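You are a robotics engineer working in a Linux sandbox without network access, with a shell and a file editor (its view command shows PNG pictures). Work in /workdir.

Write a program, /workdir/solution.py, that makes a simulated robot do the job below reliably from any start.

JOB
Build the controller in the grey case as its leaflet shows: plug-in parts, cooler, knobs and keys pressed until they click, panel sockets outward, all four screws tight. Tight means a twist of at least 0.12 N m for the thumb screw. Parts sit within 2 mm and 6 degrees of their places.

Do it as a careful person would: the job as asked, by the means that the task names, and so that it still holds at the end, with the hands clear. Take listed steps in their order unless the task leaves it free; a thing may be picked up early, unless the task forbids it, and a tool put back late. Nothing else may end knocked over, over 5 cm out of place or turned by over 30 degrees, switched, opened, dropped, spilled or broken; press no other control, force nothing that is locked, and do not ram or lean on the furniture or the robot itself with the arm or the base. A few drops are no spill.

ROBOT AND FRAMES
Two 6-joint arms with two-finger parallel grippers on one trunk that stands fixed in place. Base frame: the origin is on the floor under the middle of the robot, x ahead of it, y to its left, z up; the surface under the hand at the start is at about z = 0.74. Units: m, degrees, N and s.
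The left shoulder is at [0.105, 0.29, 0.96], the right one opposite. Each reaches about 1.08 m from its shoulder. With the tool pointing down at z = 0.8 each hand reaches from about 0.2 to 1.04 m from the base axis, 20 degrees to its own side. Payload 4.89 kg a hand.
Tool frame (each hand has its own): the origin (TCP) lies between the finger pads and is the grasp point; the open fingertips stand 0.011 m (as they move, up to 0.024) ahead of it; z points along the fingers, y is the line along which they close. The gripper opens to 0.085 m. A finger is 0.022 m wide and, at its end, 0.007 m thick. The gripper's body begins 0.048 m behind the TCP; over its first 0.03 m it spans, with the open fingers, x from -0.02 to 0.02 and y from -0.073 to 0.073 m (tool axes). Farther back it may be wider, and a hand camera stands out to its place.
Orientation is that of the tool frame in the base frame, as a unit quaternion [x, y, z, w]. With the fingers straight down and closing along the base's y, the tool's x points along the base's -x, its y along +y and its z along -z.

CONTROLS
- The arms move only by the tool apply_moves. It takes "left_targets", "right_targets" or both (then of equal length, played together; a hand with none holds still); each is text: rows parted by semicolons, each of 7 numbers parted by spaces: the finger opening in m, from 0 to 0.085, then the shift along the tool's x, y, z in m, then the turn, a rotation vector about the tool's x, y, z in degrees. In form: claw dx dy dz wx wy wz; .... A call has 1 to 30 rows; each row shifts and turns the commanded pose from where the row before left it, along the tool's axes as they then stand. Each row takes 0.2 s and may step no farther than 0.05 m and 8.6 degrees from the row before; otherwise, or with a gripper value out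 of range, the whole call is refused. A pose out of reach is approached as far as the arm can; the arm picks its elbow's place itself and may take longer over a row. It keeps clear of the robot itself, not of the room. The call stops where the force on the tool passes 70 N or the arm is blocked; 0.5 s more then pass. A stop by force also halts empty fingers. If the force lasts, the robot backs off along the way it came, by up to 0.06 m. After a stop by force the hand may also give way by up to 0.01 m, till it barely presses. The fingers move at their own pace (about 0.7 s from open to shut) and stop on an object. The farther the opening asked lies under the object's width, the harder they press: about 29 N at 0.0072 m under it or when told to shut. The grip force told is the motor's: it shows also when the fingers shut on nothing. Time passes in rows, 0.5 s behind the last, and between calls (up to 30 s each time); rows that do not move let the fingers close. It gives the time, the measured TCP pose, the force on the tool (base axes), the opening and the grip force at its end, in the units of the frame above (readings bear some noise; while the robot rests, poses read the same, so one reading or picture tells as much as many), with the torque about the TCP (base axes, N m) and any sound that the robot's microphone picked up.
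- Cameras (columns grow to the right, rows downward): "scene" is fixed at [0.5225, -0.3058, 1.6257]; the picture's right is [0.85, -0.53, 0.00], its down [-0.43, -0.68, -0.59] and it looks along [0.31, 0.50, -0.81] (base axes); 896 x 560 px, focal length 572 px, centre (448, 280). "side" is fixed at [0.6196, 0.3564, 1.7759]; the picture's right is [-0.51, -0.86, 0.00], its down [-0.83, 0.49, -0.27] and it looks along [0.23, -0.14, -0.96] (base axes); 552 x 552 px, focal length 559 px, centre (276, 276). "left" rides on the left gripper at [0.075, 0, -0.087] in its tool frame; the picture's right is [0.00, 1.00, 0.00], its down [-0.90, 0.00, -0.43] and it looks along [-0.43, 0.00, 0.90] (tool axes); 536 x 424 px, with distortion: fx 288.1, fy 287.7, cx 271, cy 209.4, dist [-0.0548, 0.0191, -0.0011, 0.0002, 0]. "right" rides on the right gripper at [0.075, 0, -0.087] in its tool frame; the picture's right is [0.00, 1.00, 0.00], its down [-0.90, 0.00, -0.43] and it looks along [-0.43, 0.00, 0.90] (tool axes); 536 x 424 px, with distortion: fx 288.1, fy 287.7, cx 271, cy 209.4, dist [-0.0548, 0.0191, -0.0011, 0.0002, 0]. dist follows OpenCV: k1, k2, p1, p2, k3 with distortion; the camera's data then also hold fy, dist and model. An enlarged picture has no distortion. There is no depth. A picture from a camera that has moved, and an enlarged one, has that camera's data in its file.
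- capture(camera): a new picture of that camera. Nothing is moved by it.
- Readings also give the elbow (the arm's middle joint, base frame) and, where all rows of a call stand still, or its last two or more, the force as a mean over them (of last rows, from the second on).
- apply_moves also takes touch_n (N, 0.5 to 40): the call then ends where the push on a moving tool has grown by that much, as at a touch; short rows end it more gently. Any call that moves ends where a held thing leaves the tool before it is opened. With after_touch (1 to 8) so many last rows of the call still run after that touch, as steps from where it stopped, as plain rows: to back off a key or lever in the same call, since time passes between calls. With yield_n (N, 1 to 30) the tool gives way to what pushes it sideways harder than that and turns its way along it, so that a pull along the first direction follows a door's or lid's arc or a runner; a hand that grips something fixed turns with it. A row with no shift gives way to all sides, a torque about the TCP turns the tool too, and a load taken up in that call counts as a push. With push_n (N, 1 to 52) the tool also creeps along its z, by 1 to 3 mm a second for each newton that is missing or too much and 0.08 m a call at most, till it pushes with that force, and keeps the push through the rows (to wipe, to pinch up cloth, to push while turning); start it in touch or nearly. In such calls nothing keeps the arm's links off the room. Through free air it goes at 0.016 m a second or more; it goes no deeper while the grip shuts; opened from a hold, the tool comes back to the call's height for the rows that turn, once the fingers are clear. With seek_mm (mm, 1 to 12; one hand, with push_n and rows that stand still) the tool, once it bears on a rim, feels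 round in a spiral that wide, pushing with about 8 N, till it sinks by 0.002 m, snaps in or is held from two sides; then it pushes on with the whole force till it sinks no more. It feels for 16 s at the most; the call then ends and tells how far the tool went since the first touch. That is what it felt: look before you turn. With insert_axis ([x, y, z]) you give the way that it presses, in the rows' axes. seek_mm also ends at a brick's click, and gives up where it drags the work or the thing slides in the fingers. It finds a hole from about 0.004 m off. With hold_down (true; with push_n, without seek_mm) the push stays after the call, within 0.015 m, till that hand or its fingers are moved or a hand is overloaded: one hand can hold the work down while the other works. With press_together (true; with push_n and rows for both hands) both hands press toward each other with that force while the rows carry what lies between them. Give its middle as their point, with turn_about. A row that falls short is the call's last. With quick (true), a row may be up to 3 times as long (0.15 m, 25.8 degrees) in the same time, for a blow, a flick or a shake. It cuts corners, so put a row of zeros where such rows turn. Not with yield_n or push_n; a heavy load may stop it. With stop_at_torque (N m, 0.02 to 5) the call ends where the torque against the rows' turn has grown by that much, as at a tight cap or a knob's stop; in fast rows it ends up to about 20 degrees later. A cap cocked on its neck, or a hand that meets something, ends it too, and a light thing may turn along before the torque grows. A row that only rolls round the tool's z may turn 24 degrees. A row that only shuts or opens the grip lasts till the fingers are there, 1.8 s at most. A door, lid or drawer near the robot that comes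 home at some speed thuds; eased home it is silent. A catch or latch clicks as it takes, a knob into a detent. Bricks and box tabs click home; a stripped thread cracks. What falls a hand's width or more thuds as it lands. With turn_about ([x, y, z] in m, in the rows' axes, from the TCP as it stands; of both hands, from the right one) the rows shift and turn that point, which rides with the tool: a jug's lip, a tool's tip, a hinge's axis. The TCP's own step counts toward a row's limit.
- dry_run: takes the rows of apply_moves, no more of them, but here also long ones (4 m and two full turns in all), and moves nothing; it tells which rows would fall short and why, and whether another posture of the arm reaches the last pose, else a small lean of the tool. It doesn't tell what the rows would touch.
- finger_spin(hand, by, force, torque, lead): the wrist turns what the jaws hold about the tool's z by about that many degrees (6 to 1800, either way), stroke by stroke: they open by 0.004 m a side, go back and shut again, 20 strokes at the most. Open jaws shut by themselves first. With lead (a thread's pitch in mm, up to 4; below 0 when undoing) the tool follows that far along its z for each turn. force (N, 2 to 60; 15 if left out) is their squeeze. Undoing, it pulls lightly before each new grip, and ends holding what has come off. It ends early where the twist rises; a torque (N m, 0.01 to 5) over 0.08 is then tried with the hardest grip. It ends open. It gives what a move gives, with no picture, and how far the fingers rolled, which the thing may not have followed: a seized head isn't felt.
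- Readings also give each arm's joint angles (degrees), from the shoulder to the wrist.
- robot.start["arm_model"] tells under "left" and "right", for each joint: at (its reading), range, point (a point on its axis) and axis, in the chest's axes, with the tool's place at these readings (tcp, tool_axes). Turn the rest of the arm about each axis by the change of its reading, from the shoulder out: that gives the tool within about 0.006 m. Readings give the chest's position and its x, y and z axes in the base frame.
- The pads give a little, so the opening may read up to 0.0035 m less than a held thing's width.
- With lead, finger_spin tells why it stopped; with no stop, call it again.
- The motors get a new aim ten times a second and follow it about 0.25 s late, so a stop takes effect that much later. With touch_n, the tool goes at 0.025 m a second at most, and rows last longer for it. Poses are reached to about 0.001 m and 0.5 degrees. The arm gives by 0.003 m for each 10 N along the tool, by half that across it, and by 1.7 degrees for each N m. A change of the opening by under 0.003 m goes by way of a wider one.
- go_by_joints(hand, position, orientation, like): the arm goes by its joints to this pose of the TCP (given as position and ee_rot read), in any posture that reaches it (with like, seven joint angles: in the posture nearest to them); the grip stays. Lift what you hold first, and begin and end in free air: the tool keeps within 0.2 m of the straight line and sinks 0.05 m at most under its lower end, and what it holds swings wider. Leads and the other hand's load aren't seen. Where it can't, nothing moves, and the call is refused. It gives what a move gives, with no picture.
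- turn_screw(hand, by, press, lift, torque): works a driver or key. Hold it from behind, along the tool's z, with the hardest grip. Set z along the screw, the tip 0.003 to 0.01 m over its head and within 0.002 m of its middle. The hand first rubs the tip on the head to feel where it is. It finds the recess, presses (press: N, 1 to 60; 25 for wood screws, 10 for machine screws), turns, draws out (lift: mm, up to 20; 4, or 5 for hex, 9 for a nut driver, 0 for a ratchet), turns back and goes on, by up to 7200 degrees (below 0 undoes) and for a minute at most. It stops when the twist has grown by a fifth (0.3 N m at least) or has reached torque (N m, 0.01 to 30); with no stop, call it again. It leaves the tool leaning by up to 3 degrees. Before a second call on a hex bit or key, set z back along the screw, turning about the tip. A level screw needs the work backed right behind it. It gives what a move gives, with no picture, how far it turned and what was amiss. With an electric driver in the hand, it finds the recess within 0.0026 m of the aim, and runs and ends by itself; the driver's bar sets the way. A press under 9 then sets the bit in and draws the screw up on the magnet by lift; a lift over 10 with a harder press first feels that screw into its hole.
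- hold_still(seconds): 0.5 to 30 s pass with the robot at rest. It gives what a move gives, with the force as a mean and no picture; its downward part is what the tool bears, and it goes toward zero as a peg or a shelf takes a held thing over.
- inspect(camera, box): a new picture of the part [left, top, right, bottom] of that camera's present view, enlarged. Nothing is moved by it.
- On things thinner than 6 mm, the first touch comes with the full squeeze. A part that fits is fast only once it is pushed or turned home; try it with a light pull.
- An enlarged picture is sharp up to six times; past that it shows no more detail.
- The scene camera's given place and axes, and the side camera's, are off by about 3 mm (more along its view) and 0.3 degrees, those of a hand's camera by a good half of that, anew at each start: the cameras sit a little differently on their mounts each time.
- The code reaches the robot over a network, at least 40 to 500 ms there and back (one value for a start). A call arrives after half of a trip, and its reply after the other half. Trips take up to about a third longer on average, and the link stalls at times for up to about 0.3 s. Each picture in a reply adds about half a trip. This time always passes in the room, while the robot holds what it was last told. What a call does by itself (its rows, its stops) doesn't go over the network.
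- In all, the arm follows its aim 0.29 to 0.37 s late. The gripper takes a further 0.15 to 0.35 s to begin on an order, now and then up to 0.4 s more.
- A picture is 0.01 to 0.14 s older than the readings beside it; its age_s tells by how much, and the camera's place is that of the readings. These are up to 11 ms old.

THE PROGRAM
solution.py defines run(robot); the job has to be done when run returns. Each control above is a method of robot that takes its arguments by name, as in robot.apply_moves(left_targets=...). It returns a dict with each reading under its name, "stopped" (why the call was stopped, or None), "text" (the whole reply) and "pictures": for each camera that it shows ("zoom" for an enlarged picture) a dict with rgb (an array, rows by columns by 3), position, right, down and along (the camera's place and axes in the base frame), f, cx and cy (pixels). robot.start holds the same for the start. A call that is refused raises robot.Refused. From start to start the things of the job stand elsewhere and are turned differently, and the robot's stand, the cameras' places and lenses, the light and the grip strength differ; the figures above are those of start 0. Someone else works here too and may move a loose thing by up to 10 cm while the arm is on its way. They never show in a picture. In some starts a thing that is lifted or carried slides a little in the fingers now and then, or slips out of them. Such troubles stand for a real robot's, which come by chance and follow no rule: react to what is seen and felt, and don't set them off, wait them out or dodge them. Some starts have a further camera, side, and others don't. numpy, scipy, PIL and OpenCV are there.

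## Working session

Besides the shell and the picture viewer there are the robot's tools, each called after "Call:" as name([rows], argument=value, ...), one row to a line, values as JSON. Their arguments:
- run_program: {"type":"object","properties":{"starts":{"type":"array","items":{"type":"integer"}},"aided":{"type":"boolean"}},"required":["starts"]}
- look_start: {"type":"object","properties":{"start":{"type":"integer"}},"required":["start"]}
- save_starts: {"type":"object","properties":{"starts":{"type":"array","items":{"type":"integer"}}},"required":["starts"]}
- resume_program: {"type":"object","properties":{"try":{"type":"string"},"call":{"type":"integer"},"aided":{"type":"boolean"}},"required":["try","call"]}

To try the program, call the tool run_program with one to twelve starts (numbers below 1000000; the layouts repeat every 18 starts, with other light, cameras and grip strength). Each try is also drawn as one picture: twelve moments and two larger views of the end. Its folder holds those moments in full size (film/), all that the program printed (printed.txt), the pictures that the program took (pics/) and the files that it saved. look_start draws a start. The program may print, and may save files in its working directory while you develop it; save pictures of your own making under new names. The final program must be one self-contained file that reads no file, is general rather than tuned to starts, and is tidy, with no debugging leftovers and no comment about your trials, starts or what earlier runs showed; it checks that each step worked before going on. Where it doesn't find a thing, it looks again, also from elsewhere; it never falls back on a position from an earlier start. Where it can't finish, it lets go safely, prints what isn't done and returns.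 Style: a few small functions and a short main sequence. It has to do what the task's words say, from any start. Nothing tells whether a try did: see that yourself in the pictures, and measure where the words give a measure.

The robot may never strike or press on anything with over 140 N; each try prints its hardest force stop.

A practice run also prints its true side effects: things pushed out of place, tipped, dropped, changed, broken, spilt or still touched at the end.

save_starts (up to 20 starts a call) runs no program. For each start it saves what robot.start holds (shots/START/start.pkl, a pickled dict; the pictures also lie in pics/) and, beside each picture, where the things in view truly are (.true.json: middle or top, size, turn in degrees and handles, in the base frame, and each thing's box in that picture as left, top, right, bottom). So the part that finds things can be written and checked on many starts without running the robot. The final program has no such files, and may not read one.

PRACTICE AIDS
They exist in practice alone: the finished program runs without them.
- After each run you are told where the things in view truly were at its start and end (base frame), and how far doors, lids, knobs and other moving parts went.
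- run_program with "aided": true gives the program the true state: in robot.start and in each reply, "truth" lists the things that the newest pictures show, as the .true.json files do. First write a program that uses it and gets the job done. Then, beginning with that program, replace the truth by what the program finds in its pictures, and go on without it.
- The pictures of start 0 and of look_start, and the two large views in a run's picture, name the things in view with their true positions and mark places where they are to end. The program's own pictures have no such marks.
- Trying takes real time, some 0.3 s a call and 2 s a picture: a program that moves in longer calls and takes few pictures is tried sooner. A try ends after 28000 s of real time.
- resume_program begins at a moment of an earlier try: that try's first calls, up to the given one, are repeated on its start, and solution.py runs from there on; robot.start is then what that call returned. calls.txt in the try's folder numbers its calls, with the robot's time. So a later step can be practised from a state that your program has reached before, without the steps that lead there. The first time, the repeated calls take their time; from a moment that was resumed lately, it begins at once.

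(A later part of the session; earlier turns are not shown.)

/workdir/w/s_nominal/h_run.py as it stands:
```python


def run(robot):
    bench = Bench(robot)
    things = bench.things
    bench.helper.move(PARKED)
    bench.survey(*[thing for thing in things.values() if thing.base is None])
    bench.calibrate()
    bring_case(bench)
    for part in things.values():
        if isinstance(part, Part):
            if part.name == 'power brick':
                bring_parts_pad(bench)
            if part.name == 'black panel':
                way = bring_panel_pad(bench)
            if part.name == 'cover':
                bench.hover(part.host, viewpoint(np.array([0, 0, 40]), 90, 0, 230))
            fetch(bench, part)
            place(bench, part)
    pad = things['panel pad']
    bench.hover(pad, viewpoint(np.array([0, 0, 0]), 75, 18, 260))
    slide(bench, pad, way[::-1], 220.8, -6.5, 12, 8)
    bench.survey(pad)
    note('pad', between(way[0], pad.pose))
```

```bash
cd /workdir && cat mk.sh && ls -la s w && wc -l s/*.py && cat w/t12.py && cat w/harness.py
```

```text
#!/bin/bash
cd /workdir; cat s/[a-z]_*.py w/harness.py "$@" > solution.py; python3 -c "import ast;ast.parse(open('solution.py').read())"
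s:
total 96
drwxr-xr-x 2 agent agent  4096 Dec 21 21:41 .
drwxr-xr-x 8 agent agent  4096 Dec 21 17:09 ..
-rw-r--r-- 1 agent agent  7409 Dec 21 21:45 a_base.py
-rw-r--r-- 1 agent agent  5286 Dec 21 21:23 b_shape.py
-rw-r--r-- 1 agent agent  8494 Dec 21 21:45 c_model.py
-rw-r--r-- 1 agent agent  5731 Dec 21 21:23 d_see.py
-rw-r--r-- 1 agent agent 10400 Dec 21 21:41 e_find.py
-rw-r--r-- 1 agent agent  8825 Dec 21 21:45 f_bench.py
-rw-r--r-- 1 agent agent  7142 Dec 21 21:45 fa_plan.py
-rw-r--r-- 1 agent agent 14211 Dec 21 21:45 g_act.py
-rw-r--r-- 1 agent agent  1279 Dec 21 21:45 h_run.py

w:
total 13588
drwxr-xr-x  5 agent agent    4096 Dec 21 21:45 .
drwxr-xr-x  8 agent agent    4096 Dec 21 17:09 ..
-rw-r--r--  1 agent agent 1433549 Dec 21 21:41 a.png
-rw-r--r--  1 agent agent     688 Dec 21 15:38 an5.py
-rw-r--r--  1 agent agent 1471612 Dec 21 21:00 b.png
-rw-r--r--  1 agent agent 2076955 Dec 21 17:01 c.png
-rw-r--r--  1 agent agent    1654 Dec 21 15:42 cal4.py
-rw-r--r--  1 agent agent    2283 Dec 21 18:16 dat.py
-rw-r--r--  1 agent agent     530 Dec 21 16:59 dev.py
-rw-r--r--  1 agent agent    3384 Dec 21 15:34 devlib.py
-rw-r--r--  1 agent agent    1109 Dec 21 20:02 ds.py
-rw-r--r--  1 agent agent     300 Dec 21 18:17 ed.py
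-rw-r--r--  1 agent agent     650 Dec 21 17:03 err13.pkl
-rw-r--r--  1 agent agent    1279 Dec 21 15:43 fb.py
-rw-r--r--  1 agent agent    1496 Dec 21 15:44 fc.py
-rw-r--r--  1 agent agent    2273 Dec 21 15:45 fp.py
-rw-r--r--  1 agent agent    1975 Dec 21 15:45 fr.py
-rw-r--r--  1 agent agent    5218 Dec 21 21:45 harness.py
drwxr-xr-x 12 agent agent    4096 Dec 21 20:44 keep
-rw-r--r--  1 agent agent     723 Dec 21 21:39 l1.txt
-rw-r--r--  1 agent agent    1289 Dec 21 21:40 l2.txt
-rwxr-xr-x  1 agent agent     381 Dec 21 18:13 lc
-rwxr-xr-x  1 agent agent     361 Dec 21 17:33 lg
drwxr-xr-x  2 agent agent    4096 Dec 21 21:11 loc
-rw-r--r--  1 agent agent     828 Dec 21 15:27 m.py
-rw-r--r--  1 agent agent 2663230 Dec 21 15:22 m0.png
-rw-r--r--  1 agent agent 2659666 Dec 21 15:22 m1.png
-rw-r--r--  1 agent agent 2750066 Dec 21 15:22 m2.png
-rw-r--r--  1 agent agent     592 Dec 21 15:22 mont.py
-rw-r--r--  1 agent agent     832 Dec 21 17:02 o1.py
-rw-r--r--  1 agent agent    3944 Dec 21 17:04 o2.py
-rw-r--r--  1 agent agent    1032 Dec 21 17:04 o3.py
-rw-r--r--  1 agent agent     871 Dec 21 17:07 o4.py
-rw-r--r--  1 agent agent    2391 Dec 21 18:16 o5.py
-rw-r--r--  1 agent agent     228 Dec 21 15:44 oc.py
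-rw-r--r--  1 agent agent    1338 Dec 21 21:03 off.py
-rw-r--r--  1 agent agent    1873 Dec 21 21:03 p1.py
-rw-r--r--  1 agent agent    3556 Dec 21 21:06 p2.py
-rw-r--r--  1 agent agent    3003 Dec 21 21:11 p2lib.py
-rw-r--r--  1 agent agent    1117 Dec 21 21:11 p3.py
-rw-r--r--  1 agent agent    1495 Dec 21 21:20 p4.py
-rw-r--r--  1 agent agent    1715 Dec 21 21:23 p5.py
-rw-r--r--  1 agent agent    1077 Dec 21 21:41 p6.py
-rw-r--r--  1 agent agent    3907 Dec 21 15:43 pfit.py
-rw-r--r--  1 agent agent    1414 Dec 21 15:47 reach.py
drwxr-xr-x  2 agent agent    4096 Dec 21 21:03 s_nominal
-rw-r--r--  1 agent agent     817 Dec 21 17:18 t1.py
-rw-r--r--  1 agent agent    1931 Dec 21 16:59 t10.py
-rw-r--r--  1 agent agent    3712 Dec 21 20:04 t11.py
-rw-r--r--  1 agent agent    1460 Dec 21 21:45 t12.py
-rw-r--r--  1 agent agent    1618 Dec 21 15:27 t2.py
-rw-r--r--  1 agent agent    1459 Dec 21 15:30 t3.py
-rw-r--r--  1 agent agent    1471 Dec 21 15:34 t4.py
-rw-r--r--  1 agent agent     886 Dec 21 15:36 t5.py
-rw-r--r--  1 agent agent    1300 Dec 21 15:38 t6.py
-rw-r--r--  1 agent agent    1579 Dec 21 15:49 t7.py
-rw-r--r--  1 agent agent    1229 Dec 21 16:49 t8.py
-rw-r--r--  1 agent agent    2258 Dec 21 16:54 t9.py
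-rw-r--r--  1 agent agent     573 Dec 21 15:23 tab.py
-rw-r--r--  1 agent agent    1915 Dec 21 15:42 tools.py
-rw-r--r--  1 agent agent  593090 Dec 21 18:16 v.png
-rw-r--r--  1 agent agent     479 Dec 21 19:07 v1.py
-rw-r--r--  1 agent agent     490 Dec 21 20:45 v2.py
-rw-r--r--  1 agent agent    1095 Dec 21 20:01 v3.py
-rw-r--r--  1 agent agent     428 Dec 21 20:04 v4.py
-rw-r--r--  1 agent agent     733 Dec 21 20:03 v5.py
-rw-r--r--  1 agent agent     844 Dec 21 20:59 v6.py
  198 s/a_base.py
  118 s/b_shape.py
  153 s/c_model.py
  105 s/d_see.py
  191 s/e_find.py
  160 s/f_bench.py
  125 s/fa_plan.py
  357 s/g_act.py
   35 s/h_run.py
 1442 total
# practice: lets parts go in mid-carry so that the recovery is exercised
PLANS={0:['battery','red card','cooler','blue panel','screw 2','red key'],1:['power brick','blue card','fan','black panel','screw 3','left knob'],2:['board','relay','blue panel','cover','screw 1','right knob','green key']}
_insert=insert
def insert(bench,part):
    hand=bench.hand
    if part.name in _Log.todo:
        _Log.todo.remove(part.name)
        a=raised(hand.aim,bench.table+135-hand.aim[2,3]); b=part.host.pose@part.seat@inv(part.offset); b=raised(b,bench.table+135-b[2,3])
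        P=path([hand.aim,a,b],40); k=int(_Log.rng.integers(1,min(6,max(3,len(P)-3))))
        play({hand:P[:k]}); hand.held=0; hand.opening=min(85,part.width+14); play({hand:P[k:k+5]+P[k:k+5][-1:]})
        note('DROP',part.name,k); raise Trouble('practice drop')
    return _insert(bench,part)
_build_in=build_in
def build_in(bench,part):
    try: _build_in(bench,part)
    except DeadEnd as e:
        note('DEADEND',e); print('DEADEND',e)
        if part.base in (bench.hand,bench.helper) or part.name in('board','cover'): raise
        part.base,part.offset=part.host,raised(part.seat,-100); back_off(bench)
def test(robot):
    seed=int(abs(robot.start['left_position'][0]*1e6+robot.start['right_position'][1]*1e7+np.sum(robot.start['pictures']['left']['rgb'][::50,::50],dtype=float))); _Log.rng=np.random.default_rng(seed)
    _Log.todo=list(PLANS[seed%3]); note('PLAN',_Log.todo); _run(robot)


# ---- development harness
import time as _time, pickle as _pickle, sys as _sys
np.set_printoptions(precision=2, suppress=True, linewidth=220)
class _Log:
    n = 0; t = 0; lines = []; robot = None; pic = 0; bench = None; truth = None
def note(*a):
    _Log.lines.append(f'[{_Log.n} {_Log.t:.0f}s] ' + ' '.join(str(x) for x in a))
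    with open('log.txt', 'a') as f: f.write(_Log.lines[-1] + '\n')
class _Proxy:
    def __init__(s, r): s._r = r; s.start = r.start; s.Refused = r.Refused
    def __getattr__(s, name):
        def call(**kw):
            r = getattr(s._r, name)(**kw); _Log.n += 1; _Log.t = r.get('time', _Log.t); _Log.truth = r.get('truth') or _Log.truth
            if 'left_position' in r:
                extra = [l[:500] for l in r['text'].split('\n') if l and not l.startswith(('left_', 'right_', 'time', 'chest', 'left joints', 'right joints'))]
                opts = {k: v for k, v in kw.items() if 'targets' not in k}
                rows = kw.get('left_targets', kw.get('right_targets', '')).count(';') + 1
                note('   .', name[:6], rows, opts or '', np.array(r['left_position']) * 1e3, 'f', np.array(r['left_ft_force']), f"g {r['left_finger_gap']*1e3:.1f}/{r['left_grasp_force']:.0f}", *(['R', np.array(r['right_position']) * 1e3, np.array(r['right_ft_force'])] if 'right_targets' in kw else []), *extra)
            return r
        return call
_play = play
def play(paths, **o):
    ok = _play(paths, **o); h = _Log.bench.hand
    if h in paths and ok and 'push_n' not in o: note('      e', between(paths[h][-1], h.at), len(paths[h]))
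    return ok
_fit = fit
def fit(pictures, shape, pose, error, around=Shape(), **kw):
    out = _fit(pictures, shape, pose, error, around, **kw)
    who = _sys._getframe(1).f_code.co_name
    if who not in ('<listcomp>', 'best'): note('  fit', who, between(pose, out[0]), f'{out[2]:.2f}', out[1] if who == 'calibrate' else '')
    if who == '<listcomp>' or who == 'best': return out
    p = pictures[-1]; im = np.clip(p.image[..., ::-1], 0, 255).astype(np.uint8).copy(); S = shape.at(out[0]); S = Shape(S.facing(p.pose[:3, 3]), S.boxes); k = p.shows(S.edges[:, :3], out[1], around + S)
    if k.any():
        o, h = peaks(profiles(p, shape, out[0], out[1], around, 3)[0])
        for u, oo, hh in zip(p.project(S.edges[k, :3], out[1]), o, h): cv2.circle(im, (int(u[0] * 8), int(u[1] * 8)), 9, (0, 255, 0) if abs(oo) < 1 and hh > 3 else (0, 0, 255), -1, cv2.LINE_AA, 3)
    cv2.imwrite(f'fit{_Log.n:04d}_{who}.jpg', im)
    return out
_best_fit = best_fit
def best_fit(pictures, part, guesses, error, around, accept):
    t0 = _time.time(); out = _best_fit(pictures, part, guesses, error, around, accept); ims = []
    for p in pictures:
        im = np.clip(p.image[..., ::-1], 0, 255).astype(np.uint8).copy()
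        if out:
            S = part.shape.at(out.pose); E = S.facing(p.pose[:3, 3]); E = E[p.shows(E[:, :3], error, around + S)]
            for u in p.project(E[:, :3], error): cv2.circle(im, (int(u[0] * 8), int(u[1] * 8)), 10, (0, 255, 0), -1, cv2.LINE_AA, 3)
        ims.append(im)
    cv2.imwrite(f'loc{_Log.n:04d}.jpg', np.hstack(ims))
    c = out and carried(out.pose, part.shape.bounds()[0]); T = _Log.truth and (_Log.truth['things'] if isinstance(_Log.truth, dict) else _Log.truth)
    tr = out and T and min(T, key=lambda t: norm(np.array(t['centre']) * 1e3 - c))
    note('SIGHT', part.name, out and (round(float(out.share), 2), out.count, c, round(np.degrees(np.arccos(out.pose[2, 2])))), tr and (tr['name'], round(norm(np.array(tr['centre']) * 1e3 - c), 1), tr.get('tilt')))
    return out
def _state(b):
    return dict(things={n: (getattr(t.base, 'name', t.base and t.base.side), t.offset, getattr(t, 'astray', 0), getattr(t, 'pinch', None) and (tuple(t.pinch), t.pinch.grasp is t.grasp)) for n, t in b.things.items()}, error=b.error, table=b.table,
                hands=[(h.opening, h.held) for h in (b.hand, b.helper)], trail=b.trail)
def _restore(b, path):
    s = _pickle.load(open(path, 'rb')); b.error, b.table, b.trail = s['error'], s['table'], s['trail']
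    for h, v in zip((b.hand, b.helper), s['hands']): h.opening, h.held = v
    for n, (base, off, astray, pinch) in s['things'].items():
        t = b.things[n]; t.base, t.offset, t.astray = dict(b.things, left=b.hand, right=b.helper).get(base), off, astray
        if pinch: t.pinch = Pinch(*pinch[0])._replace(**({'grasp': t.grasp} if pinch[1] else {}))
def _traced(f):
    def g(bench, *a, **k):
        note('==', f.__name__, *[x.name for x in a if hasattr(x, 'name')])
        with open(f'state{_Log.n:04d}.pkl', 'wb') as o: _pickle.dump(_state(bench), o)
        return f(bench, *a, **k)
    return g
for _n in ('pick_up', 'place', 'slide', 'bring_panel_pad', 'build_in', 'put_down', 'hand_over', 'drag'):
    if _n in globals(): globals()[_n] = _traced(globals()[_n])
_Bench = Bench
class Bench(_Bench):
    def __init__(s, robot): _Bench.__init__(s, robot); _Log.bench = s
_run = run
def run(robot):
    t0 = _time.time()
    try: globals().get('test', _run)(_Proxy(robot))
    except Exception:
        import traceback; note('CRASH', traceback.format_exc()); print(traceback.format_exc()[-600:])
    note('real', round(_time.time() - t0))
```

```bash
cd /workdir && cat s/a_base.py s/b_shape.py
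```

```text
"""Builds the controller in the grey case as its leaflet shows.

Lengths are in mm, angles in degrees, poses are 4 x 4 matrices. Each thing has its own frame:
x to the right, y to the back, z up. The left hand builds; the right one helps to slide things.
"""
import itertools
from collections import namedtuple
from dataclasses import dataclass, field
from functools import lru_cache

import cv2
import numpy as np
from numpy.linalg import inv, norm
from scipy.optimize import least_squares
from scipy.spatial.transform import Rotation

TABLE, LEAFLET = 740, 1020
SHOULDER = np.array([60, 420, 960])
DOWN = np.diag([-1.0, 1, -1, 1])


class Trouble(Exception):
    """A step did not work, but may be tried again."""


class DeadEnd(Exception):
    """The job cannot go on."""


# ---------------------------------------------------------------- poses

def frame(x=0, y=0, z=0, yaw=0, pitch=0, roll=0):
    pose = np.eye(4)
    pose[:3, :3] = Rotation.from_euler('ZYX', [yaw, pitch, roll], degrees=True).as_matrix()
    pose[:3, 3] = x, y, z
    return pose


def twist(step):
    """The pose of a shift and a rotation vector."""
    pose = np.eye(4)
    pose[:3, :3] = Rotation.from_rotvec(step[3:], degrees=True).as_matrix()
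    pose[:3, 3] = step[:3]
    return pose


def between(a, b):
    """The shift and the rotation vector from pose a to pose b, in a's axes."""
    step = inv(a) @ b
    return np.r_[step[:3, 3], Rotation.from_matrix(step[:3, :3]).as_rotvec(degrees=True)]


def carried(pose, points):
    return np.asarray(points, float) @ pose[:3, :3].T + pose[:3, 3]


def heading(pose):
    return np.degrees(np.arctan2(pose[1, 0], pose[0, 0]))


def raised(pose, by):
    return frame(z=by) @ pose


def tool(x, y, z, yaw=0, lean=0):
    """A tool pose with the fingers down; they point along the heading yaw by the lean."""
    return frame(x, y, z, yaw, -lean) @ DOWN


def path(stations, step):
    """The poses, one a row, along straight lines from the first station through the others."""
    poses = []
    for start, goal in zip(stations, stations[1:]):
        way = between(start, goal)
        n = int(np.ceil(max(norm(way[:3]) / step, norm(way[3:]) / min(8, step / 2), 0.01)))
        poses += [start @ twist(way * i / n) for i in range(1, n + 1)]
    return poses


def tip(gap):
    """How far the fingertips stand ahead of the TCP."""
    return np.interp(gap, [0, 20, 40, 60, 85], [24.6, 24.7, 23.1, 19.6, 11.7])


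# ---------------------------------------------------------------- arms

Posture = namedtuple('Posture', 'short roll heading forearm')


def posture(pose):
    """For a pose of the left tool: how far the arm is short of it, the wrist's roll, the arm's heading, the forearm's end."""
    wrist = carried(pose, (0, 0, -242)) - SHOULDER
    turn = np.arctan2(wrist[1], wrist[0]) + np.arcsin(134 / norm(wrist[:2]))
    across = np.array([-np.sin(turn), np.cos(turn), 0])
    link = np.cross(pose[:3, 2], across)
    link /= norm(link)
    roll = np.arctan2(-link @ pose[:3, 1], -link @ pose[:3, 0])
    end = wrist + 134 * across - 100 * link
    return Posture(norm(end) - 812, np.degrees(roll), np.degrees(turn), SHOULDER + end)


def within_reach(pose):
    """The pose, drawn toward the shoulder as far as it must be."""
    way = pose[:2, 3] - SHOULDER[:2]
    return frame(*-1.1 * max(posture(pose).short, 0) * way / norm(way)) @ pose


class Hand:
    """One arm: its commanded pose (aim), its measured pose (at), its fingers and the width they hold."""

    def __init__(self, robot, side):
        self.robot, self.side, self.clicks, self.held = robot, side, 0, 0
        self.read(robot.start)
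        self.aim, self.opening = self.at, min(self.gap, 85)

    def read(self, reply):
        self.at = frame(*np.multiply(reply[self.side + '_position'], 1000))
        self.at[:3, :3] = Rotation.from_quat(reply[self.side + '_ee_rot']).as_matrix()
        self.force = np.array(reply[self.side + '_ft_force'])
        self.gap = reply[self.side + '_finger_gap'] * 1000
        self.stopped, self.text = reply.get('stopped'), reply.get('text', '')
        self.clicks += 'snap' in self.text.partition('heard')[2] or 'click' in self.text.partition('heard')[2]

    @property
    def pose(self):
        return self.at

    def rows(self, poses):
        steps = [between(a, b) for a, b in zip([self.aim, *poses], poses)]
        return '; '.join(' '.join(f'{v:.6f}' for v in [self.opening / 1000, *s[:3] / 1000, *s[3:]]) for s in steps)

    def move(self, *goals, opening=None, step=40, rest=0, **options):
        """Goes through the goals; tells whether it got to the end."""
        self.opening = self.opening if opening is None else opening
        poses = path([self.aim, *(goals or [self.aim])], step)
        return play({self: poses + poses[-1:] * rest}, **options)

    def grip(self, opening):
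        self.held = 0
        self.move(opening=opening)

    def take(self, width):
        """Shuts the fingers on a thing of this width."""
        opening = self.opening
        self.grip(0)
        if self.gap < 1 or abs(self.gap - width) > 3.5:
            self.grip(opening)
            raise Trouble('the fingers did not get the part as they should')
        self.held = self.gap

    def settle(self, goal, within=0.45):
        """Each move lands a little off, so it bobs up and down till it stands right over the goal."""
        for i in range(14):
            self.move(raised(goal, 0.7 * (-1) ** i))
            if i:
                self.aim = self.aim @ twist(between(self.aim, self.at) * 0.35)
            if norm((goal - self.at)[:2, 3]) < within:
                return

    def feel(self, goal, step=1.5):
        """Goes slowly to the goal or till it touches; gives how far it stays short."""
        self.move(goal, step=step, rest=1, touch_n=4)
        return norm((goal - self.aim)[:3, 3])

    def push(self, force, goal, **options):
        """Creeps along the fingers with this force till it gets no farther, then eases off.

        Gives how far it stays short of the goal.
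        """
        for _ in range(5):
            before, clicks = self.at, self.clicks
            self.move(rest=9, push_n=force, **options)
            if options or self.clicks > clicks or between(before, self.at)[2] < 0.5 or between(goal, self.at)[2] > 2:
                break
        for _ in range(3):
            if self.force @ self.at[:3, 2] < -3:
                self.move(rest=7, push_n=1)
        self.aim = self.at
        return between(self.at, goal)[2]


def play(paths, **options):
    """Plays one path for each hand, together."""
    n = max(map(len, paths.values()))
    paths = {hand: poses + poses[-1:] * (n - len(poses)) for hand, poses in paths.items()}
    for i in range(0, n, 30):
        rows = {hand.side + '_targets': hand.rows(poses[i:i + 30]) for hand, poses in paths.items()}
        reply = next(iter(paths)).robot.apply_moves(**rows, **options)
        cut_short = reply['stopped'] or 'out of reach' in reply['text']
        for hand, poses in paths.items():
            hand.read(reply)
            hand.aim = hand.at if cut_short else poses[:i + 30][-1]
            if hand.held and (hand.gap < 0.6 * hand.held or 'left the tool' in reply['text']):
                hand.held = 0
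                raise Trouble('the part has slipped out of the fingers')
        if cut_short:
            return False
    return True


# ---------------------------------------------------------------- shapes

@dataclass(eq=False)
class Shape:
    """Samples on a thing's edges, and boxes (images of the unit cube) that fill it.

    A sample is a point, the edge's direction there, +1 or -1 where the left of it is known to be the brighter
    or the darker side, and the radius of a round side whose axis it lies on.
    """
    edges: np.ndarray = field(default_factory=lambda: np.zeros((0, 8)))
    boxes: np.ndarray = field(default_factory=lambda: np.zeros((0, 4, 4)))

    def __add__(self, other):
        return Shape(np.r_[self.edges, other.edges], np.r_[self.boxes, other.boxes])

    def at(self, pose):
        edges = np.c_[carried(pose, self.edges[:, :3]), self.edges[:, 3:6] @ pose[:3, :3].T, self.edges[:, 6:]]
        return Shape(edges, pose @ self.boxes)

    def facing(self, eye):
        """The samples, those of round sides moved out to the outline that the eye sees."""
        out, edges = np.cross(self.edges[:, 3:6], self.edges[:, :3] - eye), self.edges.copy()
        edges[:, :3] += out / norm(out, axis=1)[:, None] * edges[:, 7:]
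        return edges

    def hides(self, points, eye):
        back = inv(self.boxes)
        ray = (eye - points) / norm(eye - points, axis=1)[:, None]
        start = back[:, :3, :3] @ points.T + back[:, :3, 3:]
        way = back[:, :3, :3] @ ray.T + 1e-12
        a, b = (-0.5 - start) / way, (0.5 - start) / way
        return (np.maximum(a, b).min(1) > np.maximum(np.minimum(a, b).max(1), 0) + 0.6).any(0)

    def skin(self, step):
        """Points all over the boxes' faces."""
        points = []
        for box in self.boxes:
            x, y, z = (np.linspace(-0.5, 0.5, int(side / step) + 2) for side in norm(box[:3, :3], axis=0))
            for face in (x[[0, -1]], y, z), (x, y[[0, -1]], z), (x, y, z[[0, -1]]):
                points.append(carried(box, np.stack(np.meshgrid(*face), -1).reshape(-1, 3)))
        return np.concatenate(points)

    def bounds(self):
        """The middle and the radius."""
        points = self.skin(20)
        return (points.min(0) + points.max(0)) / 2, norm(np.ptp(points, axis=0)) / 2


def join(shapes):
    return sum(shapes, Shape())


def line(a, b, bright=0, radius=0):
    a, b = np.array(a, float), np.array(b, float)
    n = int(np.sqrt(norm(b - a)) * 1.5) + 1
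    along = (np.arange(n)[:, None] + 1) / (n + 1)
    return Shape(np.c_[a + (b - a) * along, np.tile([*(b - a) / norm(b - a), bright, radius], (n, 1))])


def corners(x, y, z, width, depth):
    return [(x + i * width / 2, y + j * depth / 2, z) for i, j in ((-1, -1), (1, -1), (1, 1), (-1, 1))]


def rim(x, y, z, width, depth, bright=0):
    c = corners(x, y, z, width, depth)
    return join(line(c[i - 1], c[i], bright) for i in range(4))


def circle(x, y, z, radius, bright=0):
    n = int(8 + 2.5 * radius)
    c, s = np.cos(np.arange(n) * 2 * np.pi / n), np.sin(np.arange(n) * 2 * np.pi / n)
    return Shape(np.c_[x + radius * c, y + radius * s, np.full(n, z), -s, c, np.tile([0, bright, 0], (n, 1))])


def solid(x, y, width, depth, bottom, top, yaw=0):
    return Shape(boxes=(frame(x, y, (bottom + top) / 2, yaw) @ np.diag([width, depth, top - bottom, 1]))[None])


def block(x, y, width, depth, bottom, top):
    posts = join(line(c, (*c[:2], top)) for c in corners(x, y, bottom, width, depth))
    return rim(x, y, top, width, depth) + rim(x, y, bottom, width, depth) + posts + solid(x, y, width, depth, bottom, top)


def pillow(width, depth, bottom, top, radius):
    """A block with round edges."""
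    edges = block(0, 0, width - 2 * radius, depth - 2 * radius, bottom + radius, top - radius).edges
    cores = join(solid(0, 0, width - 2 * a, depth - 2 * b, bottom + c, top - c) for a, b, c in radius - radius * np.eye(3))
    return Shape(np.concatenate([edges + np.eye(8)[7] * side * radius for side in (1, -1)]), cores.boxes)


def drum(x, y, radius, bottom, top, bulge=0):
    return (circle(x, y, top, radius) + circle(x, y, bottom, radius) +
            join(line((x, y, bottom), (x, y, top), 0, side * (radius + bulge)) for side in (1, -1)) +
            join(solid(x, y, 1.96 * radius, 0.5 * radius, bottom, top, yaw) for yaw in range(0, 180, 30)))


def gripper(gap):
    end = tip(gap)
    fingers = join(solid(0, side * (gap / 2 + 3.7), 23, 8, end - 40, end + 0.5) +
                   solid(0, side * (gap / 2 + 8), 24, 14, end - 45, end - 5) +
                   solid(0, side * (gap / 2 + 38), 38, 74, -140, end - 42) for side in (1, -1))
    return fingers + solid(0, 0, 40, 150, -140, -40)


@lru_cache(None)
def gripper_skin(width, opening):
    """Points on the closing gripper in three lots, each with the room it needs beside and below it."""
    end, stroke = tip(width), (opening - width) / 2

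    def fingers(thickness, front, back):
        return join(solid(0, side * (width + stroke + thickness) / 2, 22, stroke + thickness, end - back, end - front)
                    for side in (1, -1))

    body = (solid(0, 0, 40, opening + 68, end - 55, end - 40) + solid(0, 0, 40, 146, -80, end - 55) +
            solid(0, 0, 80, 100, -280, -80) + solid(75, 0, 74, 50, -125, -64))
    return (fingers(6.5, 0, 6.5).skin(3.5), 1, 0.2), (fingers(12.5, 6.5, 40).skin(4), 1, 0.2), (body.skin(13), 7, 2)
```

```bash
cd /workdir && cat s/g_act.py s/h_run.py
```

```text
# ---------------------------------------------------------------- sliding things into reach

PARKED = tool(400, -500, 1050)


def slide(bench, thing, way, span, height, lean, force):
    """Holds the thing between the shut fingers of both hands, span apart, and slides it along the way."""
    hands = {bench.hand: -1, bench.helper: 1}

    def hold(side, slack, rise=0):
        fingertip = frame(side * (span / 2 + slack), 0, height + rise, 90, roll=10 * side)
        return fingertip @ tool(0, 0, 0, 0, lean) @ frame(z=-tip(0))

    def go(slack, rise=0, step=40):
        if not play({hand: path([hand.aim, thing.pose @ hold(side, slack, rise)], step) for hand, side in hands.items()}):
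            raise Trouble(f'a hand was stopped beside the {thing.name}')

    for hand in hands:
        hand.opening = 0
    go(7, 100)
    go(7, step=15)
    for squeeze in 2, 4, 5.5, 7:
        go(-squeeze)
        if sum((thing.pose[:3, 0] * side) @ hand.force for hand, side in hands.items()) > 2 * force:
            break
    poses = path([thing.pose, *way], 8)
    play({hand: [pose @ hold(side, -squeeze) for pose in poses] for hand, side in hands.items()})
    thing.offset = way[-1]
    go(7)
    go(7, 120)
    bench.helper.move(PARKED)


def outline(thing, pose, margin=0):
    return carried(pose, rim(0, 0, 0, *np.add(thing.size, 2 * margin)).edges[:, :3])


def bring_case(bench):
    case, board, cover = (bench.things[name] for name in ('case', 'board', 'cover'))
    y = (outline(board, board.pose)[:, 1].min() + outline(cover, cover.pose)[:, 1].max()) / 2
    bench.hover(case, viewpoint(np.array([0, 0, 20]), 90, 8, 260))
    goal = frame(680, y, bench.table, -90)
    if norm(between(case.pose, goal)) > 12:
        slide(bench, case, [goal], 221.2, 36, 25, 11)


def lane(bench):
    """The poses by which the panel pad passes the cover to the room behind the case."""
    pad, cover = bench.things['panel pad'], bench.things['cover']
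    (_, y, z), yaw = pad.pose[:3, 3], heading(pad.pose)

    def clear(pose):
        return not (abs(carried(inv(cover.pose), outline(pad, pose, 10))[:, :2]) < np.divide(cover.size, 2)).all(1).any()

    way = [pad.pose]
    for k in np.linspace(0, 1, 7)[1:]:
        poses = [frame(x, y + k * (160 - y), z, yaw + min(1, 2 * k) * (-90 - yaw)) for x in range(875, 1000, 5)]
        way.append(next(filter(clear, poses), poses[-1]))
    return way


def bring_panel_pad(bench):
    pad = bench.things['panel pad']
    bench.hover(pad, viewpoint(np.zeros(3), 75, 18, 260))
    way = lane(bench)
    bench.trail = bench.trail or way
    slide(bench, pad, way, 220.8, -6.5, 12, 8)


def return_panel_pad(bench):
    pad = bench.things['panel pad']
    bench.hover(pad, viewpoint(np.zeros(3), 75, 18, 260))
    slide(bench, pad, bench.trail[::-1], 220.8, -6.5, 12, 8)


def bring_parts_pad(bench):
    """Draws the pad nearer by the power brick, which sits in its middle, if its far row is hard to reach."""
    hand, pad, brick = bench.hand, bench.things['parts pad'], bench.things['power brick']
    far = max(norm(t.pose[:2, 3] - SHOULDER[:2]) for t in bench.parts if t.base is pad)
    if far > 890:
        approach(bench, brick)
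        close_on(hand, brick)
        shift = frame(-min(far - 885, 40))
        hand.move(shift @ hand.aim, step=5, rest=1)
        pad.offset = shift @ pad.offset
        hand.grip(brick.width + 9)
        hand.move(raised(hand.aim, 40))


# ---------------------------------------------------------------- taking and putting down

AS_TAKEN, AS_SLID, LOOSELY = (1, 1, 0, 0, 0, 0), (0.3, 0.3, 3, 0, 0.7, 0), (3, 1, 3, 1, 3, 1)
AROUND = [(0, 0), (1, 0), (-1, 0), (0, 1), (0, -1), (1, 1), (-1, -1), (1, -1), (-1, 1), (2, 0), (-2, 0), (0, 2), (0, -2)]


def approach(bench, part):
    """Goes over the part where it waits, and makes sure that it is there."""
    above = raised(part.pose @ part.grasp, 55)
    if part.base:
        bench.hover(part.base, inv(part.base.pose) @ above, part.width + 7)
    else:
        bench.travel(above, part.width + 7)
    if not bench.look(part):
        raise Trouble(f'the {part.name} is not where it was')
    part.pinch = usual_pinch(part)


def close_on(hand, part):
    grasp = part.pose @ part.pinch.grasp
    hand.move(grasp @ frame(z=-25))
    hand.settle(grasp @ frame(z=-24), 0.7)
    if hand.feel(grasp, 3 if part.astray else 25) > 2:
        raise Trouble(f'the fingers met something by the {part.name}')
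    hand.take(part.pinch.width)


def fetch(bench, part):
    """Takes the part by the pinch chosen for it and lifts it."""
    hand = bench.hand
    if part.astray:
        bench.travel(raised(part.pose @ part.pinch.grasp @ frame(z=-25), 30), part.pinch.opening)
    close_on(hand, part)
    miss = between(part.pose @ part.pinch.grasp, hand.at) * [1, 0, 1, 0, 1, 0]
    note('grasp', between(part.pose @ part.pinch.grasp, hand.at), hand.gap)
    part.base, part.offset = hand, inv(part.pinch.grasp @ twist(miss))
    if bench.helper.held:
        withdraw(bench.helper)
    in_hand(bench, part, AS_TAKEN)
    hand.move(raised(hand.aim, 15), step=5)


def in_hand(bench, part, doubt):
    """Corrects by a picture how the part lies in the fingers."""
    shape = part.shape.at(part.offset)
    picture = bench.picture(shape.at(bench.hand.at).edges[:, :3])
    found = fit([picture], shape, picture.tool, bench.error, doubt=LOOSELY if part.size else doubt, spans=(10, 7, 5, 3, 3))
    if found.share > 0.5:
        part.offset = inv(picture.tool) @ found.pose @ part.offset


def let_go(hand, part):
    part.base, part.offset, part.astray = None, part.pose, True
    hand.grip(min(part.pinch.width + 8, 85))


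def put_down(bench, part):
    """Lowers the part to its resting place, feeling for the pocket if it has one."""
    hand, rest = bench.hand, part.pinch.rest
    bench.travel(raised(rest @ inv(part.offset), 50))
    in_hand(bench, part, (1.5, 0.3, 1.5, 0.5, 3, 0.5))
    lowest = carried(rest, part.shape.skin(20))[:, 2].min()
    goal, lead = rest @ inv(part.offset), max(bench.relief(part).under(rest[:3, 3]) - lowest, 0) + 3
    hand.move(raised(goal, lead + 2), step=15)
    for step in AROUND:
        shift = frame(*carried(frame(yaw=heading(rest)), (*step, 0)) * 0.9)
        hand.settle(shift @ raised(goal, lead), 0.35)
        short = hand.feel(shift @ raised(goal, -1))
        note('down', step, round(short, 1), (hand.at - goal)[:3, 3])
        if short < 4:
            break
    let_go(hand, part)
    hand.move(raised(hand.aim, 45), step=15)


def drag(bench, part):
    """Draws a part that the fingers cannot get around into the open, with the fingertips on top of it."""
    hand, way = bench.hand, best_drag(bench.relief(part), part)
    if way is None:
        raise DeadEnd(f'the {part.name} lies where the fingers cannot get it')
    touch, shift = way
    note('drag', touch[:3, 3], shift)
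    bench.travel(raised(touch, 25), 0)
    hand.feel(raised(touch, -6), 3)
    hand.move(frame(*shift) @ hand.aim, step=5, push_n=5)
    hand.aim = hand.at
    part.offset = frame(*shift) @ part.offset


# ---------------------------------------------------------------- turning a panel upright between the hands

MEETING = tool(680, 0, 960, 45, 90)


def roll_to(helper, roll, back=0):
    now = between(MEETING, helper.aim)[5]
    helper.move(*[MEETING @ frame(z=-back, yaw=yaw) for yaw in np.linspace(now, roll, 4)], rest=1)


def withdraw(helper):
    helper.grip(30)
    helper.move(helper.aim @ frame(z=-90))
    roll_to(helper, 0, 150)
    helper.move(PARKED)


def hand_over(bench, part):
    """The right hand takes the panel by one end and rolls it upright."""
    hand, helper, grasp = bench.hand, bench.helper, inv(part.offset)
    end = -np.sign(grasp[0, 3] + carried(grasp, (40, 0, -90))[0])
    hold = tool(77 * end, 0, -21, 90 + 90 * end, 90) @ frame(z=-tip(0))
    roll = min(range(-165, 166, 5), key=lambda roll: (MEETING @ frame(yaw=roll) @ inv(hold) @ grasp)[2, 2])
    bench.travel(MEETING @ frame(yaw=roll) @ inv(hold) @ grasp)
    helper.move(MEETING @ frame(z=-150), opening=30)
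    roll_to(helper, roll, 40)
    if helper.feel(part.pose @ hold, 10) > 3:
        raise Trouble(f'the right hand met something by the {part.name}')
    helper.take(part.width)
    part.base, part.offset = helper, inv(hold)
    hand.grip(part.pinch.width + 16)
    hand.move(hand.aim @ frame(z=-130))
    roll_to(helper, 0)


def sight_in_helper(bench, part):
    """Tells by its sockets which way up the panel is, and rolls it over if it is upside down."""
    for _ in range(3):
        pictures = bench.close_ups(carried(part.pose, part.shape.bounds()[0]), 120)
        found = best_fit(pictures, part, [part.pose], bench.error, Shape(), lambda found: found.share > 0.5)
        if found:
            part.offset = inv(bench.helper.at) @ found.pose
            if found.pose[2, 2] > 0:
                part.pinch = usual_pinch(part)
                return
            roll_to(bench.helper, 168 if abs(between(MEETING, bench.helper.aim)[5]) < 90 else 0)
    raise Trouble(f'the {part.name} is not to be seen in the right hand')


# ---------------------------------------------------------------- building in

def insert(bench, part):
    """Brings the held part into its guides and pushes it down them."""
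    hand, host, clicks = bench.hand, part.host, bench.hand.clicks
    above = raised(part.seat @ inv(part.offset), 62)
    if part.name == 'cover':
        bench.travel(host.pose @ above)
    else:
        bench.hover(host, above)
    in_hand(bench, part, AS_SLID)
    goal = host.pose @ part.seat @ inv(part.offset)
    aside = frame(*host.pose[:3, 0] * (-3 if part.name == 'fan' else 0))
    hand.move(aside @ raised(goal, 62), aside @ raised(goal, part.lead + 4), step=15)
    hand.settle(raised(goal, part.lead + 3))
    note('over', between(goal, hand.at))
    slack = 7 if 'screw' in part.name or 'panel' in part.name else 5
    short = hand.push(10, goal)
    note('light', between(goal, hand.at), hand.clicks - clicks)
    if short > slack:
        short = hand.push(12, goal, seek_mm=3)
        note('seek', between(goal, hand.at), hand.clicks - clicks)
    if hand.clicks == clicks and not -5 < short < slack + 1:
        raise Trouble(f'the {part.name} does not go into its place')
    for force in 15, 20:
        if part.latches and hand.clicks == clicks:
            hand.push(force, goal)
            note('hard', force, between(goal, hand.at), hand.clicks - clicks)


def tighten(bench, part):
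    hand = bench.hand
    hand.held = 0
    for _ in range(7):
        hand.read(bench.robot.finger_spin(hand='left', by=1800, torque=0.18, lead=0.7))
        hand.aim = hand.at
        if hand.stopped:
            return
    raise DeadEnd(f'the {part.name} does not get tight')


def press(bench, part):
    """Presses on the part with the shut fingers; tells whether it then stands at the height of its seat."""
    hand = bench.hand
    top = part.host.pose @ part.seat @ tool(*part.grasp[:2, 3], part.top + tip(0), heading(part.grasp) + 180)
    hand.move(raised(top, 12), rest=1)
    hand.grip(0)
    short = hand.push(35 if part.latches else 8, top)
    note('top', between(top, hand.at))
    return abs(short) < 1.8


def place(bench, part):
    hand, clicks = bench.hand, bench.hand.clicks
    insert(bench, part)
    if 'screw' in part.name:
        tighten(bench, part)
    let_go(hand, part)
    seated = (part.latches and hand.clicks > clicks) or press(bench, part)
    hand.move(raised(hand.aim, 50), rest=1)
    if not seated:
        raise (DeadEnd if 'screw' in part.name else Trouble)(f'the {part.name} does not sit right')
    part.base, part.offset = part.host, part.seat


def pick_up(bench, part):
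    """Gets the part into the left hand, wherever it is; a part that lies wedged is only drawn out."""
    if part.base is bench.helper:
        sight_in_helper(bench, part)
    elif part.astray:
        bench.locate(part)
        part.pinch = best_pinch(bench.relief(part), part)
        note('plan', part.pose[:3, 3], round(part.pose[2, 2], 2), part.pinch and (round(part.pinch.width), round(part.pinch.worth), (part.pose @ part.pinch.grasp)[2, 2].round(2), None if part.pinch.rest is None else part.pinch.rest[:3, 2:].T))
        if part.pinch is None:
            return drag(bench, part)
    else:
        approach(bench, part)
    fetch(bench, part)


def back_off(bench):
    """Frees both hands after a step that did not work."""
    hand, helper = bench.hand, bench.helper
    for arm in hand, helper:
        arm.aim = arm.at
    if helper.at[2, 2] > -0.5 and not helper.held:
        withdraw(helper)
    elif not helper.held:
        helper.move(raised(helper.aim, max(0, bench.table + 160 - helper.aim[2, 3])), PARKED)
    hand.move(raised(hand.aim, max(20, bench.table + 135 - hand.aim[2, 3])), step=20)


def build_in(bench, part):
    hand, failures = bench.hand, 0
    bench.overviews.append(bench.overview())
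    for _ in range(14):
        try:
            if part.base in (hand, bench.helper) and not part.base.held:
                part.base, part.offset, part.astray = None, part.pose, True
            if part.base is not hand:
                if part.name == 'cover':
                    bench.hover(part.host, viewpoint(np.array([0, 0, 40]), 90, 0, 230))
                pick_up(bench, part)
            if part.base is not hand:
                continue
            if part.pinch.grasp is part.grasp and failures < 2:
                failures += 1
                return place(bench, part)
            failures = 0
            (hand_over if part.pinch.rest is None else put_down)(bench, part)
        except Trouble as trouble:
            note('TROUBLE', trouble)
            part.astray = True
            insist(back_off, bench)
    raise DeadEnd(f'the {part.name} could not be built in')


def insist(step, bench):
    """Does the step, and again if it did not work."""
    for last in False, False, True:
        try:
            return step(bench)
        except Trouble as trouble:
            note('TROUBLE', step.__name__, trouble)
            if last:
                raise DeadEnd(trouble) from trouble
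            if step is not back_off:
                back_off(bench)


def get_to_know(bench):
    bench.helper.move(PARKED)
    bench.survey(*[thing for thing in bench.things.values() if thing.size])
    bench.calibrate()


def clear_away(bench):
    """Puts down what a hand still holds, and the panel pad back."""
    for part in bench.parts:
        if part.base is bench.helper and bench.helper.held:
            pick_up(bench, part)
        if part.base is bench.hand and bench.hand.held:
            if part.pinch.rest is None:
                part.pinch = part.pinch._replace(rest=frame(*next(free_spots(bench.relief(part))), bench.table + 8, 0, 0, 90))
            put_down(bench, part)
    if bench.trail:
        return_panel_pad(bench)


def run(robot):
    bench = Bench(robot)
    before = {'board': [get_to_know, bring_case], 'power brick': [bring_parts_pad], 'black panel': [bring_case, bring_panel_pad]}
    try:
        for part in bench.parts:
            for step in before.get(part.name, []):
                insist(step, bench)
            build_in(bench, part)
    except DeadEnd as reason:
        print(f'Stopped: {reason}. Not built in:', ', '.join(p.name for p in bench.parts if p.base is not p.host))
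    try:
        insist(clear_away, bench)
    except DeadEnd as reason:
        print(f'Not cleared away: {reason}.')
```

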